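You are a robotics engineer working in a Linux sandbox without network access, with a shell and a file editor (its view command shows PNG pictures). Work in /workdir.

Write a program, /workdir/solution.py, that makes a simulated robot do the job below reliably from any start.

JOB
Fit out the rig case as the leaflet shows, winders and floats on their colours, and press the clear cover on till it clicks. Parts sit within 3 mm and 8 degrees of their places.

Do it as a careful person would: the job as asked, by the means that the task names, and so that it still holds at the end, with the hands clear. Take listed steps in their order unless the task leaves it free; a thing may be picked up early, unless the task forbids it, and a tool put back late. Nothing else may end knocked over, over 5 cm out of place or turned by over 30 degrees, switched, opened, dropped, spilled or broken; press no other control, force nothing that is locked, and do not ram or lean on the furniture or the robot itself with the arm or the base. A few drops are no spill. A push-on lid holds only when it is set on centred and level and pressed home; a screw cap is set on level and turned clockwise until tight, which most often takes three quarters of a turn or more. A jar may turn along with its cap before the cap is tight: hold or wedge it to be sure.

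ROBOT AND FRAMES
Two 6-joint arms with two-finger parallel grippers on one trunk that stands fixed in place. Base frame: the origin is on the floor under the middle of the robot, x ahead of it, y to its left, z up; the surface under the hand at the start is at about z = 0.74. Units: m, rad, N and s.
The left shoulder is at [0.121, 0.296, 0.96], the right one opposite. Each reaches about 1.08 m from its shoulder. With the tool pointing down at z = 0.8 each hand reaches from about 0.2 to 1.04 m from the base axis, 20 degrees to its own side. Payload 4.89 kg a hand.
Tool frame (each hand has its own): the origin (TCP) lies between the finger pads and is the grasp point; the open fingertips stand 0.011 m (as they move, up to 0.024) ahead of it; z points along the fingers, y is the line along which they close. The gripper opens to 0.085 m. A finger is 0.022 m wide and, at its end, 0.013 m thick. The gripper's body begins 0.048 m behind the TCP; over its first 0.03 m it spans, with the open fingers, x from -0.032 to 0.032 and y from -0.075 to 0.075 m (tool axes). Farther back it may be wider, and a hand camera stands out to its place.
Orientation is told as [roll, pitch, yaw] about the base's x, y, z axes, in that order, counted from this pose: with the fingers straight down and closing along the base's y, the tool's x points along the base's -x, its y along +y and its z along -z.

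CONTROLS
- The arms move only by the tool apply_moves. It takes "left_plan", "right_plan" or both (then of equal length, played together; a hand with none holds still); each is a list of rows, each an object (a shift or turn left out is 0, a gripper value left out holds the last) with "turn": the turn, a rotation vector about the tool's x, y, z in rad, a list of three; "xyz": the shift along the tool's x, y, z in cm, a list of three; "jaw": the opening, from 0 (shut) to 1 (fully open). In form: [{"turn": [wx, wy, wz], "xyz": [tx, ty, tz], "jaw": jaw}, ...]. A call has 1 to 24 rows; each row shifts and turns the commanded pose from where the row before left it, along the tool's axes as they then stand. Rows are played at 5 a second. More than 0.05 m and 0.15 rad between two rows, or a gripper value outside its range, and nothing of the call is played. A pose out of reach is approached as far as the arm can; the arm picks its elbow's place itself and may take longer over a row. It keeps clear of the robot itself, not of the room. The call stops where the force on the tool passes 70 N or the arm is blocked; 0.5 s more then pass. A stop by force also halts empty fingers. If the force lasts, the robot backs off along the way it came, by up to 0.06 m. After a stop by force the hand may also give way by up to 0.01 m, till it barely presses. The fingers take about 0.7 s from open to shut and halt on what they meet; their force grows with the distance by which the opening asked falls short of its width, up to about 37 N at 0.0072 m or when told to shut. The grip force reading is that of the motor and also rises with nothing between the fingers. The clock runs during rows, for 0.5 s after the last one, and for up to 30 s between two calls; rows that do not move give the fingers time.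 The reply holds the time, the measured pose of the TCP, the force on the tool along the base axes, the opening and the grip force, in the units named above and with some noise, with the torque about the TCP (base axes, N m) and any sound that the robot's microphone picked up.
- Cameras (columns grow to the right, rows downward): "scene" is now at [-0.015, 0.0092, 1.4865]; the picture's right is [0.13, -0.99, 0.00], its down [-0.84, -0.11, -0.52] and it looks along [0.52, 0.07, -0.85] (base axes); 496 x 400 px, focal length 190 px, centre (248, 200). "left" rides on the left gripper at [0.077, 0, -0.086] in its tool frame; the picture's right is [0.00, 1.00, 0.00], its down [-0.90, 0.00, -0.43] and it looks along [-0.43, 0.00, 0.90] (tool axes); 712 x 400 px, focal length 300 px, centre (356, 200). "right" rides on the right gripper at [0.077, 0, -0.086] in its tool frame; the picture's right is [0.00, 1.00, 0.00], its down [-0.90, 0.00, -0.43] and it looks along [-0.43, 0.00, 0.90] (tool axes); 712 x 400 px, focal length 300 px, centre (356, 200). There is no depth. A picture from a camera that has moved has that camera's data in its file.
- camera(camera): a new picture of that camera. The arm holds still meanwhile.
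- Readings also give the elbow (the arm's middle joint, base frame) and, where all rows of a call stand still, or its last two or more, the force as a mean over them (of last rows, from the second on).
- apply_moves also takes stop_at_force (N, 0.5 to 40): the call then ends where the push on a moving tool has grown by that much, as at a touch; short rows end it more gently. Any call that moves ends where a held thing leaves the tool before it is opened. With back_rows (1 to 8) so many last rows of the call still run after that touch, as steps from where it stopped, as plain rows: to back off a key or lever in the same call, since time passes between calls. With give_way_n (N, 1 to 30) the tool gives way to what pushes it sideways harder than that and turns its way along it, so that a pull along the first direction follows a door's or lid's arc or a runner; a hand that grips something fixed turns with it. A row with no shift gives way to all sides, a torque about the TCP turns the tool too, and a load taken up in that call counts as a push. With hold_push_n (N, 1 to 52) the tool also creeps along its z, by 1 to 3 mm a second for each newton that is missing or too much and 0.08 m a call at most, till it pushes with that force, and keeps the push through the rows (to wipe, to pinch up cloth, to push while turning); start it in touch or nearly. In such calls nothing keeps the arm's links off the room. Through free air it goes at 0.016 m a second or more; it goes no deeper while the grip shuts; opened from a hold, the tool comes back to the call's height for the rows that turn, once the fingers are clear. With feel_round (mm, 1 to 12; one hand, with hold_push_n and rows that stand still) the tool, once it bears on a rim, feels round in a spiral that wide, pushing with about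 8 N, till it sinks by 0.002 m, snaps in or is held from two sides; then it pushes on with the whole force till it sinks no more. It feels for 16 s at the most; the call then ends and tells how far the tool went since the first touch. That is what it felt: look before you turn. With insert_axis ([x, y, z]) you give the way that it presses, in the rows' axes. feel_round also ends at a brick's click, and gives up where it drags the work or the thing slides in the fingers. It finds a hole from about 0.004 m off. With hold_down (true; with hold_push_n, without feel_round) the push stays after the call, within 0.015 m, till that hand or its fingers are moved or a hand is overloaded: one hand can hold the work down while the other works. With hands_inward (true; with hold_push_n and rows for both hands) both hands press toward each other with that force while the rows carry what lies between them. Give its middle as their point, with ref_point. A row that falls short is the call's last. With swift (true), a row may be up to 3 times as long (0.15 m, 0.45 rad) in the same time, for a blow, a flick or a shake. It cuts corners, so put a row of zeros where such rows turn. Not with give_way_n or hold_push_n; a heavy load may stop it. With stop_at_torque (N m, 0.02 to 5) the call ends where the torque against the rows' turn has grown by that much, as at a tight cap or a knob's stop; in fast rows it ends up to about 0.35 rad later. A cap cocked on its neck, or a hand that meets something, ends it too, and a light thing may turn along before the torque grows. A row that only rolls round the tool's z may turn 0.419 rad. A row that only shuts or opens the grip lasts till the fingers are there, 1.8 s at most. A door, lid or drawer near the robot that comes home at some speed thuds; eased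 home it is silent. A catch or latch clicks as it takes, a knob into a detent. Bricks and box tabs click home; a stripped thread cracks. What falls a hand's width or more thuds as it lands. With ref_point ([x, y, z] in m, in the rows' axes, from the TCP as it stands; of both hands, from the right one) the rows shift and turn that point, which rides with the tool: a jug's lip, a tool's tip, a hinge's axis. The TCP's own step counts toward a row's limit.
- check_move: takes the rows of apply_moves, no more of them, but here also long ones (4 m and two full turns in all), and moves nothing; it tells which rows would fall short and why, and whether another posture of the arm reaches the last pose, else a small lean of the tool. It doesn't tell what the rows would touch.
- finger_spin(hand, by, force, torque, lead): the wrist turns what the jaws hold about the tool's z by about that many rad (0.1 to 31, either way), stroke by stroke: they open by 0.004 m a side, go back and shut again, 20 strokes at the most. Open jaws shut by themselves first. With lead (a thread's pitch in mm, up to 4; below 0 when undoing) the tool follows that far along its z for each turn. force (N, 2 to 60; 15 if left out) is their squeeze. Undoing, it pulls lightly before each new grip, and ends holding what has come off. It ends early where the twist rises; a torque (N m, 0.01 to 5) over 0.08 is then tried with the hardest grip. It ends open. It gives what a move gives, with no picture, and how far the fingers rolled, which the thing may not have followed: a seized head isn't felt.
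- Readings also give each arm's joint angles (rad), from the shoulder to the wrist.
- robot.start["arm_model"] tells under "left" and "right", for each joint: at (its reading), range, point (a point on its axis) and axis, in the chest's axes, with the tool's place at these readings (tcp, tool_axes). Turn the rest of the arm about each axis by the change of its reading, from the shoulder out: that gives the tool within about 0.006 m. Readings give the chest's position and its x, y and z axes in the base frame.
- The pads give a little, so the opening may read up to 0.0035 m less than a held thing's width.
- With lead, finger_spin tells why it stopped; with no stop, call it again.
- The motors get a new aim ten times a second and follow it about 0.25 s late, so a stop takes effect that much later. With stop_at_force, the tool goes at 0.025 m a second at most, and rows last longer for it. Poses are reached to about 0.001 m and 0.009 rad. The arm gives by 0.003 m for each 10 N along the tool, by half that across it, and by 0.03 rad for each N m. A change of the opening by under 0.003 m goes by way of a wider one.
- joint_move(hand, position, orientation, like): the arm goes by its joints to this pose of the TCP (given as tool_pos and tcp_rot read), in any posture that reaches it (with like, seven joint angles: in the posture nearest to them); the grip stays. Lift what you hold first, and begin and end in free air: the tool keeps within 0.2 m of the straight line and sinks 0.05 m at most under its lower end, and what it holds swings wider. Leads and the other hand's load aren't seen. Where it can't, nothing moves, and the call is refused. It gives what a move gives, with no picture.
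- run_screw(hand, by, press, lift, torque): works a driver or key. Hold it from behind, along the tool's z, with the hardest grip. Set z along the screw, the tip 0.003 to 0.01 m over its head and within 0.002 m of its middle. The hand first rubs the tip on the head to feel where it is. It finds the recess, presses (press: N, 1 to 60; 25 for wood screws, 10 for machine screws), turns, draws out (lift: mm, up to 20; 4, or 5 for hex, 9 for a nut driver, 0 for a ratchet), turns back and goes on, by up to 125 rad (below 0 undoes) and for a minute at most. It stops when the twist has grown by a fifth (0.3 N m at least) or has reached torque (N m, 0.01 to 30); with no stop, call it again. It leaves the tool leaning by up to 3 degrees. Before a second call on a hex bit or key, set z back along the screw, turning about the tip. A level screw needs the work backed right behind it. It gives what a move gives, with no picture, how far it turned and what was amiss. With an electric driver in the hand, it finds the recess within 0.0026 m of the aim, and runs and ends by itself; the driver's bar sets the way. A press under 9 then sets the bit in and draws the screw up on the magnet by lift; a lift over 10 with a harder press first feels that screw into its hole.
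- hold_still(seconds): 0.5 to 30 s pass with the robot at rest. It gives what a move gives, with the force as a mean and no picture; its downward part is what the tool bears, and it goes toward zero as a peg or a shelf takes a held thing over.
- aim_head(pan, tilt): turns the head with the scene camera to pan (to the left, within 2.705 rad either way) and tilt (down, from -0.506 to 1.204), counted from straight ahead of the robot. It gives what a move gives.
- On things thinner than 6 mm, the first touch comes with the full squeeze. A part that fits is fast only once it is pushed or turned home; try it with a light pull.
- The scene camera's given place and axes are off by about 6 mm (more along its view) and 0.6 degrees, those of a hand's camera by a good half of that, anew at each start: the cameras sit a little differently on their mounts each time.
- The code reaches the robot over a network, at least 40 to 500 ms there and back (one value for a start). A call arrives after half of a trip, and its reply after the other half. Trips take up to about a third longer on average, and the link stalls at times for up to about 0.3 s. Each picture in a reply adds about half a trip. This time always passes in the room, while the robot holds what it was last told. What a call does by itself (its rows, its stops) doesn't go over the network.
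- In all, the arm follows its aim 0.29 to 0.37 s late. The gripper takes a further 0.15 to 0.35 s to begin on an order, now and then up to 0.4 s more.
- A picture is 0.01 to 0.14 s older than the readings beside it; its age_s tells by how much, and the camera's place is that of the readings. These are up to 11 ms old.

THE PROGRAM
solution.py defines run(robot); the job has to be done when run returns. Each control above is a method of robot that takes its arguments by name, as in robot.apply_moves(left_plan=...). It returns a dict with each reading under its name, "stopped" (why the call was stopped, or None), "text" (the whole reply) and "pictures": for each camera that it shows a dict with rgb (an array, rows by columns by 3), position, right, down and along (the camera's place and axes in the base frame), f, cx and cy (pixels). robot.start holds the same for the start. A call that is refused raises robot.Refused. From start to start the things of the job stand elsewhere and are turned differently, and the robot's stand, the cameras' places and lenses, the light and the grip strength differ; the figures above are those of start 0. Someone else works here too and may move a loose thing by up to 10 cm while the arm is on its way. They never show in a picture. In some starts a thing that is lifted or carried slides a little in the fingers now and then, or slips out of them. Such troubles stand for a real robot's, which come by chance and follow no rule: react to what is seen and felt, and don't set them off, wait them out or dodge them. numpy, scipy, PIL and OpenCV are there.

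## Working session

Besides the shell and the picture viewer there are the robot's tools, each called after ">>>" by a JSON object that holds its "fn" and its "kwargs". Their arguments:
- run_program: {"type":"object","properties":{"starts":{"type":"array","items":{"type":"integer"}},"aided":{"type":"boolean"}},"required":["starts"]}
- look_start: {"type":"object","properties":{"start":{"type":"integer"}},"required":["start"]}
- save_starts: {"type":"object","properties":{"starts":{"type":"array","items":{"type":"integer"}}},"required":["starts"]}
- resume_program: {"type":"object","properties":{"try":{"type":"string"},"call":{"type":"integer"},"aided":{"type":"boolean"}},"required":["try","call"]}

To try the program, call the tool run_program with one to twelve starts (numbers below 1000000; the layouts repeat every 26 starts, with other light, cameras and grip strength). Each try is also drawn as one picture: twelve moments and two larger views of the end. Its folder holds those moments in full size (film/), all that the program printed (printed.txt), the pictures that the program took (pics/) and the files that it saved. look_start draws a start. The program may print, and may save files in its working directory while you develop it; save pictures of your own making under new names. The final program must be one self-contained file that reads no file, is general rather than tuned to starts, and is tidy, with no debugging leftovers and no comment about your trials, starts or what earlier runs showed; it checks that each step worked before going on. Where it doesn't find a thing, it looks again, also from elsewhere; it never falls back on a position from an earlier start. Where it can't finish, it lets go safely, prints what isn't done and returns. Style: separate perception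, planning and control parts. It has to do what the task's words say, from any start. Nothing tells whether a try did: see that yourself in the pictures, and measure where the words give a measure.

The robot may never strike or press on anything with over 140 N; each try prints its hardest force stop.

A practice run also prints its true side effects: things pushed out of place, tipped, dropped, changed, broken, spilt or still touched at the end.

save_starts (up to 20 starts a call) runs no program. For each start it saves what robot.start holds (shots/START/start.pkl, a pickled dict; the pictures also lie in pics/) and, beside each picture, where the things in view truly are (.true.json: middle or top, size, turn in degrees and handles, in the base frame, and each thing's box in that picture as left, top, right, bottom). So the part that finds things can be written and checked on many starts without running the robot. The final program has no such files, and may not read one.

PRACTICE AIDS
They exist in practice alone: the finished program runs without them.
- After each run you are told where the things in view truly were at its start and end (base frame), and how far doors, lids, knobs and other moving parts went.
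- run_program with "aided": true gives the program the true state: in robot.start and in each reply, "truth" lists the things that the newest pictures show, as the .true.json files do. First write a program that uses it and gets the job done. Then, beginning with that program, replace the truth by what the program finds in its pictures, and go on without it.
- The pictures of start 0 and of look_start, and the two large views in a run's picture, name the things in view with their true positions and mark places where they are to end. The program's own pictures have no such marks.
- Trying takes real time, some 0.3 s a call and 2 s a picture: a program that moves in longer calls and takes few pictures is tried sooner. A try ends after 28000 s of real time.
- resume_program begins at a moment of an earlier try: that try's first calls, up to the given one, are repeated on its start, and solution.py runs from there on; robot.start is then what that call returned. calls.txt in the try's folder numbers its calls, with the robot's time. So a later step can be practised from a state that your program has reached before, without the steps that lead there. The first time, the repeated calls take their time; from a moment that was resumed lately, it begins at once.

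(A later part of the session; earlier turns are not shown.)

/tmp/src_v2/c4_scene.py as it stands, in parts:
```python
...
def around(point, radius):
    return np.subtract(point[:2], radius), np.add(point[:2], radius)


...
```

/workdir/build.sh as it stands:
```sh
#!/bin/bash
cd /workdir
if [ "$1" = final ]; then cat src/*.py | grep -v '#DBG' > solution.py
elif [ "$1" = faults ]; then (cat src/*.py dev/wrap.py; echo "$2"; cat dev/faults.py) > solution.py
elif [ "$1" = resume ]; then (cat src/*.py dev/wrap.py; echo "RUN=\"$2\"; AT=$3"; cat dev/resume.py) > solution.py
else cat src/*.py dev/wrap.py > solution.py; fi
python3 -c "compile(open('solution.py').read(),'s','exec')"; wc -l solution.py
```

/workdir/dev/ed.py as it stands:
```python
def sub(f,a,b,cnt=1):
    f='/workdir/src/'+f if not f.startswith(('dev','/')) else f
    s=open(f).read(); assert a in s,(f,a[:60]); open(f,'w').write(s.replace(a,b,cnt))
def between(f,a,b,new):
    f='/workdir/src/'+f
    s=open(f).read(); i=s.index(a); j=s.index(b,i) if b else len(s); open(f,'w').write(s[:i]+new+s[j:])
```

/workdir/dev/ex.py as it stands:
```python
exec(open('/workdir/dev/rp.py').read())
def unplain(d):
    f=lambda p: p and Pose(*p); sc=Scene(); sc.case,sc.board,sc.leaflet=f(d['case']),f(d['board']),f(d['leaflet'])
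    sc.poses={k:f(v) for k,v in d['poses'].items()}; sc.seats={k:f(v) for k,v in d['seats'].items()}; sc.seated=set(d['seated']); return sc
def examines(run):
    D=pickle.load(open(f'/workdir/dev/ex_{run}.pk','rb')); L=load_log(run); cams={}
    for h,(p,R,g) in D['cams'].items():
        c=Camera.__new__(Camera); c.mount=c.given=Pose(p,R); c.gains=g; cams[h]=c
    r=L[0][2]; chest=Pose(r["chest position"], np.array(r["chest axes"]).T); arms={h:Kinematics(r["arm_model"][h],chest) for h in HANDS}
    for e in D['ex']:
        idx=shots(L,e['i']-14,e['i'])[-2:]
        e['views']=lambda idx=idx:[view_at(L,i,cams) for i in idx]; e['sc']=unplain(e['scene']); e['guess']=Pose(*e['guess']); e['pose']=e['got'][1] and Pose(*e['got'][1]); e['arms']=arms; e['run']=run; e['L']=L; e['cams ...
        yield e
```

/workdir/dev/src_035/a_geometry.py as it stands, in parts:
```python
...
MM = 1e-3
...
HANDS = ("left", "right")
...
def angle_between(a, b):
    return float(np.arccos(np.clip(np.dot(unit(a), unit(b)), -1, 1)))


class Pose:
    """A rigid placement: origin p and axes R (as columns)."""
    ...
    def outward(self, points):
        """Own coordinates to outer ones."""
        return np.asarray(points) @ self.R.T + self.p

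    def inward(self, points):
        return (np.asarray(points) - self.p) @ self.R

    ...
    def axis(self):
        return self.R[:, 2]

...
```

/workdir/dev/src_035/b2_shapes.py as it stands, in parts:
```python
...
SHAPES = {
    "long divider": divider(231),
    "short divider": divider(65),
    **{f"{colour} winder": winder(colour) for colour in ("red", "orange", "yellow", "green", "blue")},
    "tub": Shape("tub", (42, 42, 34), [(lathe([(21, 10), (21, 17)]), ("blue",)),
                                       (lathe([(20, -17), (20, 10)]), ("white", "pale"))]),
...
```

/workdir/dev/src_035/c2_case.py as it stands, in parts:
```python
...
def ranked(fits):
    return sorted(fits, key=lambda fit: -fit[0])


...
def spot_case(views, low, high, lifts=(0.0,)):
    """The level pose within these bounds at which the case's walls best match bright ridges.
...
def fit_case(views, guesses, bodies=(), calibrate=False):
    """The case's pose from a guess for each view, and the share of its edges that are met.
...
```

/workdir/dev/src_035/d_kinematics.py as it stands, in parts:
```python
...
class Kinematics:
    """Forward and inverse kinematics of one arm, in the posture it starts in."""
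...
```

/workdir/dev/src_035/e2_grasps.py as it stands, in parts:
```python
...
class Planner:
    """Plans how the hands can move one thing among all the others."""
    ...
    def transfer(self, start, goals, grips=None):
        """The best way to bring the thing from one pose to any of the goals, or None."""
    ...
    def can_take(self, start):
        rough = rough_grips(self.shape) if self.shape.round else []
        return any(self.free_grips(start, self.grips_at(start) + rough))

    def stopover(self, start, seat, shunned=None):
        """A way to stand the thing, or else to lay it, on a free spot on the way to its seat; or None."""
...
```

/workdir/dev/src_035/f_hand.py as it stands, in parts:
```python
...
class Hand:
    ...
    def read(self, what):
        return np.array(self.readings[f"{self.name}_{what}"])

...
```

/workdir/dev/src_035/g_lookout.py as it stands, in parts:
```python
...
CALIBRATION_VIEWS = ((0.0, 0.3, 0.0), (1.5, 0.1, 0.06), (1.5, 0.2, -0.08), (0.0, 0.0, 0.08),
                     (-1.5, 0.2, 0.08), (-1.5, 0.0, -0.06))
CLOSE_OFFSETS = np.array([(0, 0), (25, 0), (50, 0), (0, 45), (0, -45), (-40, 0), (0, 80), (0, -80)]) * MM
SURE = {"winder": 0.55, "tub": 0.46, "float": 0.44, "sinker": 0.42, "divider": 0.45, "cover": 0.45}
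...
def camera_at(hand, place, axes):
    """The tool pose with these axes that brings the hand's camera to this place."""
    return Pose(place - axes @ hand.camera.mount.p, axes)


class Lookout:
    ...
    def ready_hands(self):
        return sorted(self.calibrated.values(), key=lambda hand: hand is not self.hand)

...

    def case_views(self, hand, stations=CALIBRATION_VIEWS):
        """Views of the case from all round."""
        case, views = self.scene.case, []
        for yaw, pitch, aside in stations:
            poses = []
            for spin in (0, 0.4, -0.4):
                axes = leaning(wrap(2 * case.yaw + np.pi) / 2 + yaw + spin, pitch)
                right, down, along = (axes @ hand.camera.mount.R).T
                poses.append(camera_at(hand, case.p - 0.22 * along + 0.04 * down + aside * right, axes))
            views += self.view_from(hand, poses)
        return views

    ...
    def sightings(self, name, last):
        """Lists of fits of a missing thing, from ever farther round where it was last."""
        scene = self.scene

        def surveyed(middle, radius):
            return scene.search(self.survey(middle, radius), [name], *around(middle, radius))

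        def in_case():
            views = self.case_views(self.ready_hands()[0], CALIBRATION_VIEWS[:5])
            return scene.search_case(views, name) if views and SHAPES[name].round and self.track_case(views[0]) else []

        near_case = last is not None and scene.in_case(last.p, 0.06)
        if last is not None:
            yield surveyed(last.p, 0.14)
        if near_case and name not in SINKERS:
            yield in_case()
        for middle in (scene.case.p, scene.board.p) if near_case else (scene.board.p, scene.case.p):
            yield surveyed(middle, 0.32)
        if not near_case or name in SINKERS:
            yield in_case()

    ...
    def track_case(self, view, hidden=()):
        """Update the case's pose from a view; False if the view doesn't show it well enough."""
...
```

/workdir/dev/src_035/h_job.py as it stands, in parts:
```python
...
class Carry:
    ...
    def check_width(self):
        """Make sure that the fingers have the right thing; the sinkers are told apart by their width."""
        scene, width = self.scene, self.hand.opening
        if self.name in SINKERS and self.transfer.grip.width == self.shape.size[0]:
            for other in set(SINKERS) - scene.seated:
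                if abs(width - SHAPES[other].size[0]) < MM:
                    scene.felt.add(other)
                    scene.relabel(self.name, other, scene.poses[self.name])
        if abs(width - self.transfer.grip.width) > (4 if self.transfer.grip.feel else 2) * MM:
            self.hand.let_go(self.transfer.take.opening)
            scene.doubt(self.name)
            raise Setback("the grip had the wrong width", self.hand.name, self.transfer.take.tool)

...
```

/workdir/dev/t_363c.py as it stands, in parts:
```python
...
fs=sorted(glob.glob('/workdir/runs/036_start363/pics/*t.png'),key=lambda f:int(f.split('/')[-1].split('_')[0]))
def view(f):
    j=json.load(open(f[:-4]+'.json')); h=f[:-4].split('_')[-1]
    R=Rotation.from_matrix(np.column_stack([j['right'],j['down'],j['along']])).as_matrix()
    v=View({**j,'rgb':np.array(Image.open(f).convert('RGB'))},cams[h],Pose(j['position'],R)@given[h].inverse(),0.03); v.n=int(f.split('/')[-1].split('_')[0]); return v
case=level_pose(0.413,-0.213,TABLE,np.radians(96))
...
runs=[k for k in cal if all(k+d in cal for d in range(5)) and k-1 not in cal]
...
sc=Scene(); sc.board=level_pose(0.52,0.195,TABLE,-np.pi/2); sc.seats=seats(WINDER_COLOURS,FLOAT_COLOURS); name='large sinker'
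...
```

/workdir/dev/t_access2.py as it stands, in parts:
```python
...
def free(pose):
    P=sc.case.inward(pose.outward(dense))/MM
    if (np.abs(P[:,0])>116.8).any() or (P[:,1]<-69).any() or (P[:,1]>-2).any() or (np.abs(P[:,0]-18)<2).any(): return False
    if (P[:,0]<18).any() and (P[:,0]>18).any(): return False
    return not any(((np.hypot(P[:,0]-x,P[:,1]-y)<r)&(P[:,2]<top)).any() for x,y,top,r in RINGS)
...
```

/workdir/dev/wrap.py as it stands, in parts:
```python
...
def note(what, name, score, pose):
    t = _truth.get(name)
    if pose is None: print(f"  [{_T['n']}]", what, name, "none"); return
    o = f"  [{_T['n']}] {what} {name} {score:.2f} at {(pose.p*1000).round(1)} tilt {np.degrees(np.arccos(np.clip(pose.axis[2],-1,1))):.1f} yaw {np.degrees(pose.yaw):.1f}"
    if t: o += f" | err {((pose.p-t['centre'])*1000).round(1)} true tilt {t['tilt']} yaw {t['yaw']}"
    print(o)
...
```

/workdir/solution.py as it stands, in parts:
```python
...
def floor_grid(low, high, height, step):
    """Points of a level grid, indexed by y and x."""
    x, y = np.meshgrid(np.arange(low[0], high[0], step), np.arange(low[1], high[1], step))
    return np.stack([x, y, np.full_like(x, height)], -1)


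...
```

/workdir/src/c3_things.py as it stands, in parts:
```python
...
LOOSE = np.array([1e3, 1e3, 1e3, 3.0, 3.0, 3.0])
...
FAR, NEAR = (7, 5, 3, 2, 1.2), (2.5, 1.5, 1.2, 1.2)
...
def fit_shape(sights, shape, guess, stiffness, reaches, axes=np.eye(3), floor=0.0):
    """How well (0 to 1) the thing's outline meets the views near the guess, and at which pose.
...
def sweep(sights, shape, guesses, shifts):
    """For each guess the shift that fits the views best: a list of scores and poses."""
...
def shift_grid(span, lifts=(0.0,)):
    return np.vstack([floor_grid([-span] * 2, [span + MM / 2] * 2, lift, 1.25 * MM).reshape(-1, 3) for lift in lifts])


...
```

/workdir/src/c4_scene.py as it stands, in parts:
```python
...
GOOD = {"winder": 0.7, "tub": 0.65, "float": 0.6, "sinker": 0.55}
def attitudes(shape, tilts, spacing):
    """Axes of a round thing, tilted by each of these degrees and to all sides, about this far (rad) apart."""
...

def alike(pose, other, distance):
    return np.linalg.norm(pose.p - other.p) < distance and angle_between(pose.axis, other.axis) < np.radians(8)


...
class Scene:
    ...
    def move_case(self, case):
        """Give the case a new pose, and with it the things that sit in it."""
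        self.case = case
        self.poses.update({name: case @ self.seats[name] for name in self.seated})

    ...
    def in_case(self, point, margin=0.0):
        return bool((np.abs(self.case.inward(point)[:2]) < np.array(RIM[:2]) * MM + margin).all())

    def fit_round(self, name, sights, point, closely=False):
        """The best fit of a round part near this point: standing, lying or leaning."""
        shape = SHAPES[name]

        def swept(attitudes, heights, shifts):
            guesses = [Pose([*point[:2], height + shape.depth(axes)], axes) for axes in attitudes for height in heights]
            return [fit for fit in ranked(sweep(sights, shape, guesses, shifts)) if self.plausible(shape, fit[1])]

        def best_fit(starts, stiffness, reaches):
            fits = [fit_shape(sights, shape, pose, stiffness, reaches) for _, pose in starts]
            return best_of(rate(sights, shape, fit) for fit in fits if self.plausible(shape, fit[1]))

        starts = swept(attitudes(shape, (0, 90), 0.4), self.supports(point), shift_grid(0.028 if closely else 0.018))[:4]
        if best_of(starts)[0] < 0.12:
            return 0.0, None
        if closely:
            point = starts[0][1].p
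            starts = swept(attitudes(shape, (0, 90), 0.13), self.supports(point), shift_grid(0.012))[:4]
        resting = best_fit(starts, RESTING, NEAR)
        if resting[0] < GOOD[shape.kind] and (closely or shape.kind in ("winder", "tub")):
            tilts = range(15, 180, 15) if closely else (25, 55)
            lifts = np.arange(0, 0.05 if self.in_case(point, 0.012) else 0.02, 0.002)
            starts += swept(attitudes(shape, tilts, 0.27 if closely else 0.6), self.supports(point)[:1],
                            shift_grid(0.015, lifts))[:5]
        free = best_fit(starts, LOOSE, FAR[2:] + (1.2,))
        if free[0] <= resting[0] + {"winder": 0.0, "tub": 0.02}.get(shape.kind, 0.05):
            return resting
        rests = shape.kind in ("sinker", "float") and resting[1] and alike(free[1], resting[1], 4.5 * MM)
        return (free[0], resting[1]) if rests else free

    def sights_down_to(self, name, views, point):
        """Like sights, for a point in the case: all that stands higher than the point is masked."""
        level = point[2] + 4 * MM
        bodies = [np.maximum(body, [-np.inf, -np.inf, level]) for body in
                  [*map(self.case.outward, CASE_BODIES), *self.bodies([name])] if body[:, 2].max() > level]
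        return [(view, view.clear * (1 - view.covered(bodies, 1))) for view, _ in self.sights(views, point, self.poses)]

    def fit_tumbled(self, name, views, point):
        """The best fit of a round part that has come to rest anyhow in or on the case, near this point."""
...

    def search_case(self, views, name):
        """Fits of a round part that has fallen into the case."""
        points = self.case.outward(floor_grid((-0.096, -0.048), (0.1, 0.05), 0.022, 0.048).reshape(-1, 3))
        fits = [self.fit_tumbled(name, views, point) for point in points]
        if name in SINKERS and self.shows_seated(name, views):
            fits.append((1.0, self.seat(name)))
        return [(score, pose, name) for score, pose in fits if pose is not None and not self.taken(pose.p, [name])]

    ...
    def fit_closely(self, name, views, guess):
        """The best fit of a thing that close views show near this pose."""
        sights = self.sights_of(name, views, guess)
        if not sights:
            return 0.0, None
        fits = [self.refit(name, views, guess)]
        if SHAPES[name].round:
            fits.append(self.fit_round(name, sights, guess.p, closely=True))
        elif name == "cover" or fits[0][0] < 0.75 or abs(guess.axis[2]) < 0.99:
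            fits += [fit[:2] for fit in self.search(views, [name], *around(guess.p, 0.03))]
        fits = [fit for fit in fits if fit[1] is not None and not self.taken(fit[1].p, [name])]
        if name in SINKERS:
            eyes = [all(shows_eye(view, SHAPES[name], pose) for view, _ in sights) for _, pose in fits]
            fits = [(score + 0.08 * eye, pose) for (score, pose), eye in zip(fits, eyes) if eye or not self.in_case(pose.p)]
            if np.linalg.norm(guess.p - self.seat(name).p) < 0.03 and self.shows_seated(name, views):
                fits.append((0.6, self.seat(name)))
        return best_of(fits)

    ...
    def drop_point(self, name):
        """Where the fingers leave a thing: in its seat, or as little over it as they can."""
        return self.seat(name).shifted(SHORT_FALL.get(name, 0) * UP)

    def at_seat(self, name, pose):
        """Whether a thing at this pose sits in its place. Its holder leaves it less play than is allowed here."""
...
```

```bash
cd /workdir && (OMP_NUM_THREADS=1 timeout 560 python3 dev/t_tumb2.py 347 349 > /tmp/tt_a.txt 2>&1 & OMP_NUM_THREADS=1 timeout 560 python3 dev/t_tumb2.py 348 354 > /tmp/tt_b.txt 2>&1; wait); cut -c1-150 /tmp/tt_a.txt /tmp/tt_b.txt
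```

```text
347 241 yellow winder there tt 0 | old 0.73  1mm t 90 | new 0.44 27mm t 72  3s
347 280 green winder there tt 0 | old 0.69  1mm t 91 | new 0.74  1mm t 91  3s
347 356 tub there tt 114 | old 0.56  4mm t123 | new 0.62  1mm t116  5s
347 362 tub there tt 114 | old 0.61  2mm t115 | new 0.61  2mm t115  5s
347 382 tub there tt 114 | old 0.70  2mm t115 | new 0.71  2mm t115  4s
347 401 tub there tt 113 | old 0.70  1mm t115 | new 0.72  1mm t115  5s
347 407 tub there tt 113 | old 0.71  2mm t115 | new 0.72  2mm t115  4s
347 458 small sinker there tt 90 | old none | new 0.43  4mm t106 [1.0, 1.0] 3s
347 497 small sinker NOT tt 90 | old 0.27 111mm t 90 | new 0.45 88mm t125 [0.9, 0.8] 3s
347 541 small sinker there tt 90 | old none | new 0.42  3mm t112 [1.0, 1.0] 3s
347 547 small sinker NOT tt 90 | old none | new -0.01 45mm t 36 [1.0, 0.8] 4s
347 553 small sinker there tt 90 | old 0.46  1mm t 90 | new 0.43  3mm t106 [1.0, 1.0] 4s
347 559 small sinker there tt 90 | old none | new 0.46  6mm t 78 [1.0, 1.0] 3s
347 644 small sinker NOT tt 90 | old none | new none  4s
347 650 small sinker there tt 90 | old 0.57 34mm t 14 | new 0.51 34mm t 14 [1.0, 1.0] 4s
347 806 small sinker NOT tt 90 | old none | new 0.39 71mm t161 [0.6, 0.8] 3s
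347 812 small sinker NOT tt 90 | old none | new 0.40 70mm t160 [1.0, 0.7] 4s
347 931 white float there tt 90 | old 0.25  1mm t 90 | new 0.28 11mm t 31  5s
347 963 white float there tt 90 | old 0.45 16mm t149 | new 0.43  6mm t 34  4s
347 1064 white float there tt 90 | old 0.41 16mm t149 | new 0.39  6mm t103  4s
347 1094 white float there tt 90 | old 0.42 16mm t150 | new 0.41  8mm t 36  4s
347 1609 white float there tt 90 | old 0.42 15mm t148 | new 0.45  6mm t 33  4s
349 368 blue winder NOT tt 91 | old 0.13 47mm t 87 | new 0.27 54mm t 58  2s
349 891 large sinker there tt 60 | old none | new 0.63  1mm t 56 [1.0, 1.0] 4s
349 965 large sinker NOT tt 60 | old none | new 0.46 60mm t 19 [0.9, 0.8] 4s
349 971 large sinker NOT tt 60 | old none | new 0.47 60mm t 19 [0.8, 1.0] 4s
349 977 large sinker NOT tt 60 | old none | new 0.47 58mm t 14 [0.7, 0.7] 4s
349 1043 white float NOT tt 90 | old 0.07 61mm t  1 | new 0.15 91mm t 51  3s
349 1233 large sinker NOT tt 60 | old none | new 0.42 95mm t 73 [0.9, 0.9] 3s
349 1239 large sinker NOT tt 60 | old none | new 0.47 58mm t 15 [0.8, 0.5] 4s
349 1267 orange winder there tt 4 | old 0.62  2mm t 84 | new 0.67  1mm t 93  2s
348 280 green winder NOT tt 128 | old 0.00 55mm t 92 | new 0.24 84mm t 52  3s
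348 546 medium sinker there tt 55 | old 0.57  1mm t 54 | new 0.46  1mm t 59 [1.0, 0.9] 4s
348 1489 orange float NOT tt 90 | old 0.03 109mm t  2 | new 0.20 131mm t 92  5s
348 1631 small sinker there tt 0 | old 0.60  0mm t  0 | new 0.41  6mm t  9 [1.0, 0.9] 3s
348 1692 green winder there tt 90 | old 0.80  1mm t  1 | new 0.85  1mm t  1  3s
348 1708 green winder there tt 90 | old 0.20  6mm t 29 | new 0.78  1mm t  1  2s
348 1738 green winder there tt 90 | old 0.75  1mm t 27 | new 0.86  1mm t  2  2s
348 1760 green winder there tt 90 | old 0.68  1mm t 23 | new 0.79  1mm t  2  2s
354 190 red winder there tt 90 | old 0.20 28mm t 95 | new 0.82  1mm t  1  2s
354 1278 medium sinker there tt 90 | old none | new 0.39 29mm t108 [1.0, 0.9] 3s
354 1364 medium sinker NOT tt 90 | old none | new 0.42 49mm t 34 [0.5, 1.0] 3s
354 1370 medium sinker NOT tt 90 | old none | new 0.45 56mm t141 [0.9, 1.0] 3s
354 1376 medium sinker there tt 90 | old none | new 0.44  9mm t110 [1.0, 1.0] 4s
354 1431 orange float there tt 43 | old 0.65  8mm t159 | new 0.68  9mm t137  4s
354 1578 medium sinker there tt 90 | old none | new 0.40  4mm t 74 [0.9, 1.0] 4s
354 1584 medium sinker there tt 90 | old 0.48  0mm t 90 | new 0.38  4mm t 92 [1.0, 1.0] 3s
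354 1590 medium sinker there tt 90 | old none | new 0.41  4mm t 80 [1.0, 1.0] 4s
354 1692 orange float there tt 43 | old 0.66  8mm t159 | new 0.70  8mm t133  3s
354 1759 red winder there tt 92 | old 0.75  1mm t  5 | new 0.86  1mm t  2  2s
354 1994 orange float there tt 43 | old 0.66  8mm t157 | new 0.69  9mm t134  3s
```

```bash
cd /workdir && python3 - <<'E'
exec(open('dev/ed.py').read())
sub('c4_scene.py','''            fits.append(self.fit_round(name, sights, guess.p, closely=True))
''','''            fits.append(self.fit_round(name, sights, guess.p, closely=True))
            tumbled = self.fit_tumbled(name, views, guess.p) if self.in_case(guess.p, 0.012) else (0.0, None)
            fits += [tumbled] if tumbled[0] > GOOD[SHAPES[name].kind] else []
''')
sub('h_job.py','''        if abs(width - self.transfer.grip.width) > (4 if self.transfer.grip.feel else 2) * MM:
''','''        if abs(width - self.transfer.grip.width) > (4 if self.transfer.grip.feel or self.name == "tub" else 2) * MM:
''')
E
cat src/b2_shapes.py | sed -n 1,81p; ./build.sh
cat > dev/t_363d.py <<'E'
exec(open('/workdir/dev/t_363c.py').read().split("rows=[]")[0])
shape=SHAPES[name]; k=runs[2]
V=[view(fs[k+d]) for d in range(5)]
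sc.seated=set(SHAPES)-{name,'cover'}; sc.poses={}; sc.move_case(fit_case(V[:1],[spot_case(V[:1],*around(case.p,0.03))])[0])
p=sc.case.outward([0.109,-0.06,0.03]); S=sc.sights_down_to(name,V,p)
st=ranked(sweep(S,shape,[Pose(p,a) for a in attitudes(shape,range(0,181,18),0.33)],shift_grid(0.004,np.arange(-4,5,2)*MM)))[:3]
pose=fit_shape(S,shape,st[0][1],LOOSE,FAR[2:]+(1.2,))[1]
chest=Pose(r["chest position"], np.array(r["chest axes"]).T); arms={h:Kinematics(r["arm_model"][h],chest) for h in HANDS}
print((sc.case.inward(pose.p)*1000).round(), (pose.axis@sc.case.R).round(2))
for seated in (set(list(SHAPES)[:10]), set(SHAPES)-{name,'cover'}):
    sc.poses={}; sc.seated=seated; sc.move_case(sc.case); sc.poses[name]=pose
    P=Planner(arms,sc,name)
    print(len(seated),P.can_take(pose), P.transfer(pose,[sc.drop_point(name)]) is not None, P.stopover(pose,sc.drop_point(name)) is not None)
E
python3 dev/t_363d.py
```

```text
def lathe(profile):
    """Points on the rings of a profile of (radius, height) in mm."""
    return np.vstack([radius * circle(40) + [0, 0, height] for radius, height in profile]) * MM


def block(length, width, low, high, x=0.0, y=0.0):
    return box_corners((x - length / 2, y - width / 2, low), (x + length / 2, y + width / 2, high)) * MM


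def ring(radius, top, x, y):
    return lathe([(radius, 0), (radius, top)]) + [x * MM, y * MM, 0]


def pocket(x, y, floor):
    return [block(23, 40, 0, floor + 18, x, y), block(17, 54, 0, floor + 12, x, y)]


class Shape:
    """A thing's form round its middle: convex pieces, each with the paints that it shows.

    Round things have their axis along z, long ones their length along x."""

    def __init__(self, kind, size, pieces):
        self.kind, self.pieces = kind, pieces
        self.size = np.array(size) * MM
        self.points = np.vstack([points for points, _ in pieces])
        self.reach = np.linalg.norm(self.points, axis=1).max()
        self.round = kind in ("winder", "tub", "sinker", "float")

    def depth(self, axes):
        """How far it reaches below its middle when turned like this."""
        return -(self.points @ axes[2]).min()


def winder(colour):
    profile = [(25.2, -8), (26, -7.2), (26, 7.2), (25.2, 8)]
    return Shape("winder", (52, 52, 16), [(lathe(profile), (colour, "line"))])


def sinker(diameter):
    radius, half = diameter / 2, 11 + diameter / 2
    profile = [(radius - 1, -half), (radius, 1 - half), (radius, half - 14), (2.5, half - 5)]
    return Shape("sinker", (diameter, diameter, 2 * half), [(lathe(profile), ("lead",))])


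def bobber(colour):
    body = [(3, -13), (9, -7.5), (12.4, 1), (12.4, 9), (9, 17.5), (3, 22)]
    return Shape("float", (25, 25, 54), [(lathe(body), (colour,)),
                                         (lathe([(2.5, -27), (2.5, -13)]), ("black",)),
                                         (lathe([(1.5, 22), (1.5, 27)]), ("black",))])


def cover():
    bar = np.vstack([block(88.5, 12, 30.5, 40.5), block(85.5, 15, 30.5, 40.5), block(85.5, 12, 29, 42)])
    posts = [block(10, 13, 16, 29, x) for x in (-38.5, 38.5)]
    return Shape("cover", (247, 151, 84), [(piece, ("black",)) for piece in (bar, *posts)])


def divider(length):
    return Shape("divider", (length, 4, 42), [(block(length, 4, -21, 21), ("white", "pale"))])


SHAPES = {
    "long divider": divider(231),
    "short divider": divider(65),
    **{f"{colour} winder": winder(colour) for colour in ("red", "orange", "yellow", "green", "blue")},
    "tub": Shape("tub", (42, 42, 34), [(lathe([(21, 10), (21, 17)]), ("blue",)),
                                       (lathe([(20, -17), (20, 10)]), ("white", "pale"))]),
    "small sinker": sinker(14),
    "medium sinker": sinker(18),
    "large sinker": sinker(22),
    "orange float": bobber("orange"),
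    "white float": bobber("white"),
    "cover": cover(),
}
BOARD = Shape("board", (340, 280, 9), [(block(340, 280, 0, 9), ("wood",))])
BOARD_TOP = TABLE + 9 * MM
HOLDERS = {"long divider": (0.0, 0.02, 0.03), "short divider": (-0.07, -0.105, 0.03)}
LEAFLET_WIDTH, LEAFLET_DEPTH, LEAFLET_HEIGHT = 0.42, 0.19, 0.265
2592 solution.py
['013_right.png', '045_left.png', '613_left.png', '817_right.png', '890_right.png', '977_left.png', '1043_right.png', '1131_right.png', '1218_right.png', '1307_right.png', '1565_right.png']
[110. -62.  32.] [ 0.57 -0.28 -0.77]
10 True False True
12 True False True
```

```bash
cd /workdir && python3 dev/t_363c.py
```

```text
['013_right.png', '045_left.png', '613_left.png', '817_right.png', '890_right.png', '977_left.png', '1043_right.png', '1131_right.png', '1218_right.png', '1307_right.png', '1565_right.png']
2 sweep 0.52 fit 0.36 rate 0.44 [108. -60.  29.] 54 plaus True True [0.85, 0.0, 0.0, 0.0, 0.0]
2 sweep 0.47 fit 0.36 rate 0.45 [105. -59.  35.] 31 plaus True True [0.86, 0.0, 0.0, 0.0, 0.0]
2 sweep 0.45 fit 0.37 rate 0.44 [108. -60.  30.] 83 plaus False True [0.85, 0.0, 0.0, 0.0, 0.0]
2 sweep 0.37 fit 0.27 rate 0.31 [106. -60.  34.] 88 plaus True True [0.89, 0.0, 0.0, 0.0, 0.0]
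2 sweep 0.36 fit 0.27 rate 0.29 [107. -64.  27.] 53 plaus True True [0.04, 0.0, 0.0, 0.0, 0.0]
2 sweep 0.35 fit 0.29 rate 0.34 [108. -60.  29.] 54 plaus True True [0.85, 0.0, 0.0, 0.0, 0.0]
```

View /workdir/v/a.png

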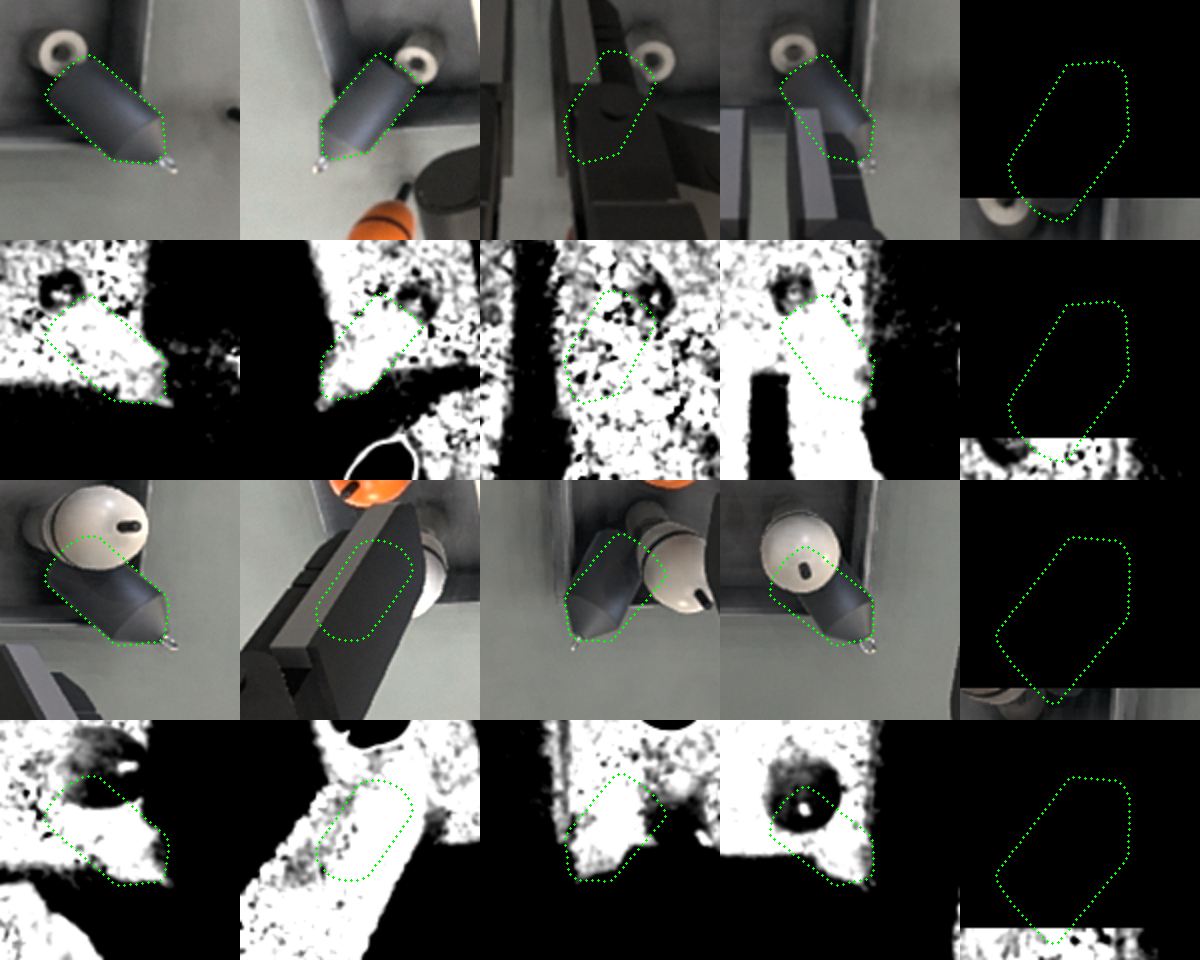

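```bash
cd /workdir && python3 - <<'E'
exec(open('dev/ed.py').read())
sub('c4_scene.py','''            tumbled = self.fit_tumbled(name, views, guess.p) if self.in_case(guess.p, 0.012) else (0.0, None)
            fits += [tumbled] if tumbled[0] > GOOD[SHAPES[name].kind] else []
''','''            score, pose = self.fit_tumbled(name, views, guess.p) if self.in_case(guess.p, 0.012) else (0.0, None)
            note("tumbled", name, score, pose)  #DBG
            borne_out = pose and alike(pose, guess, 5 * MM, 15) and not self.at_seat(name, guess)
            fits += [(score, pose)] if borne_out or score > GOOD[SHAPES[name].kind] else []
''')
sub('c4_scene.py','''def alike(pose, other, distance):
    return np.linalg.norm(pose.p - other.p) < distance and angle_between(pose.axis, other.axis) < np.radians(8)
''','''def alike(pose, other, distance, degrees):
    return np.linalg.norm(pose.p - other.p) < distance and angle_between(pose.axis, other.axis) < np.radians(degrees)
''')
sub('c4_scene.py','alike(free[1], resting[1], 4.5 * MM)','alike(free[1], resting[1], 4.5 * MM, 8)')
sub('g_lookout.py','''    def case_views(self, hand, stations=CALIBRATION_VIEWS):
        """Views of the case from all round."""
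        case, views = self.scene.case, []
''','''    def case_views(self, hand, stations=CALIBRATION_VIEWS, lengthwise=0.0):
        """Views of the case from all round, aimed this far along it from its middle."""
        case, views = self.scene.case, []
        middle = case.outward([lengthwise, 0, 0])
''')
sub('g_lookout.py','camera_at(hand, case.p - 0.22','camera_at(hand, middle - 0.22')
sub('g_lookout.py','''            views = self.case_views(self.ready_hands()[0], CALIBRATION_VIEWS[:5])
            return scene.search_case(views, name) if views and SHAPES[name].round and self.track_case(views[0]) else []
''','''            views = [view for lengthwise in (-0.065, 0.065) if SHAPES[name].round
                     for view in self.case_views(self.ready_hands()[0], SEARCH_VIEWS, lengthwise)]
            return scene.search_case(views, name) if views and self.track_case(views[0]) else []
''')
sub('g_lookout.py','''CLOSE_OFFSETS =''','''SEARCH_VIEWS = ((0.0, 0.1, 0.0), (1.5, 0.1, 0.0), (0.0, 0.55, 0.0), (-1.5, 0.1, 0.0))
CLOSE_OFFSETS =''')
E
grep -n "def note" -A14 dev/wrap.py; grep -n "shows_seated" src/*.py; sed -n 1,186p src/c1_camera.py | grep -n "glints" -B2 -A10 | head -60
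```

```text
7:def note(what, name, score, pose):
8-    t = _truth.get(name)
9-    if pose is None: print(f"  [{_T['n']}]", what, name, "none"); return
10-    o = f"  [{_T['n']}] {what} {name} {score:.2f} at {(pose.p*1000).round(1)} tilt {np.degrees(np.arccos(np.clip(pose.axis[2],-1,1))):.1f} yaw {np.degrees(pose.yaw):.1f}"
11-    if t: o += f" | err {((pose.p-t['centre'])*1000).round(1)} true tilt {t['tilt']} yaw {t['yaw']}"
12-    print(o)
13-class _Rec:
14-    def __init__(s, r): s.r = r; s.start = r.start; s.Refused = r.Refused; s.keep("start", {}, r.start)
15-    def keep(s, m, k, rep):
16-        d = dict(rep)
17-        if d.get("pictures"): d["pictures"] = {c: {**p, "rgb": cv2.imencode(".png", np.asarray(p["rgb"]))[1]} for c, p in d["pictures"].items()}
18-        for t in d.get("truth") or []: _truth[_names.get(t["name"], t["name"].replace("rig ", ""))] = t
19-        _log.append((m, k, d)); _T["n"] = len(_log) - 1
20-        if m == "apply_moves" and (rep["stopped"] and "stop_at_force" not in k): print(f"  [{_T['n']}] STOP", rep["stopped"])
21-        if m == "apply_moves":
src/c4_scene.py:244:        if name in SINKERS and self.shows_seated(name, views):
src/c4_scene.py:322:            if np.linalg.norm(guess.p - self.seat(name).p) < 0.03 and self.shows_seated(name, views):
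src/c4_scene.py:342:    def shows_seated(self, name, views):
src/h_job.py:305:            doubtful = wary or not scene.shows_seated(name, views)
99-
100-    @functools.cached_property
101:    def glints(self):
102-        """How strongly (0 to 1) a small bright spot shines at or next to each pixel."""
103-        spots = np.minimum(*(cv2.morphologyEx(self.brightness, cv2.MORPH_TOPHAT, np.ones(line))
104-                             for line in ((1, 9), (9, 1))))
105-        return np.clip(cv2.GaussianBlur(cv2.dilate(spots, np.ones((5, 5))), (0, 0), 1) / 0.5, 0, 1)
106-
107-    @functools.cached_property
108-    def edges(self):
109-        """How clearly an edge runs through each pixel: cosine and sine of twice its normal's angle."""
110-        smooth = cv2.GaussianBlur(np.log(self.rgb + 12), (0, 0), 0.7)
111-        x, y = (cv2.Sobel(smooth, -1, *order) / 8 for order in ((1, 0), (0, 1)))
```

```bash
cd /workdir && python3 - <<'E'
exec(open('dev/ed.py').read())
sub('c4_scene.py','''    def search_case(self, views, name):
        """Fits of a round part that has fallen into the case."""
        points = self.case.outward(floor_grid((-0.096, -0.048), (0.1, 0.05), 0.022, 0.048).reshape(-1, 3))
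        fits = [self.fit_tumbled(name, views, point) for point in points]
''','''    def search_case(self, views, name, lengthwise):
        """Fits of a round part that has fallen into the case, in the half round this far from its middle."""
        points = [[lengthwise + x, y, 0] for x in (-0.044, 0, 0.044) for y in (-0.048, 0, 0.048)]
        fits = [self.fit_tumbled(name, views, point) for point in self.case.outward(points)]
''')
between('g_lookout.py','        def in_case():','        near_case =','''        def in_case():
            fits = []
            for lengthwise in (-0.06, 0.06) if SHAPES[name].round else ():
                views = self.case_views(self.ready_hands()[0], SEARCH_VIEWS, lengthwise)
                fits += scene.search_case(views, name, lengthwise) if views and self.track_case(views[0]) else []
            return fits

''')
sub('g_lookout.py','(0.0, 0.55, 0.0)','(0.0, 0.7, 0.0)')
E
sed -n 1,45p src/a_geometry.py | grep -n "def outward" -A4
./build.sh faults 'S=["long divider","short divider","small sinker","medium sinker","large sinker"]; W=["long divider","short divider","red winder","orange winder","yellow winder","green winder","blue winder","tub"]; ONLY=None; P=["path"]
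FAULTS={3:{"only":S,"large sinker":P,"medium sinker":P},4:{"only":S,"large sinker":P,"small sinker":P},5:{"only":S,"large sinker":P,"medium sinker":P},6:{"only":S,"large sinker":P,"medium sinker":P},7:{"only":W,"green winder":P,"tub":P,"orange winder":P},8:{"only":W,"blue winder":P,"tub":P,"yellow winder":P}}' && cp solution.py dev/sol_038.py
```

```text
2646 solution.py
```

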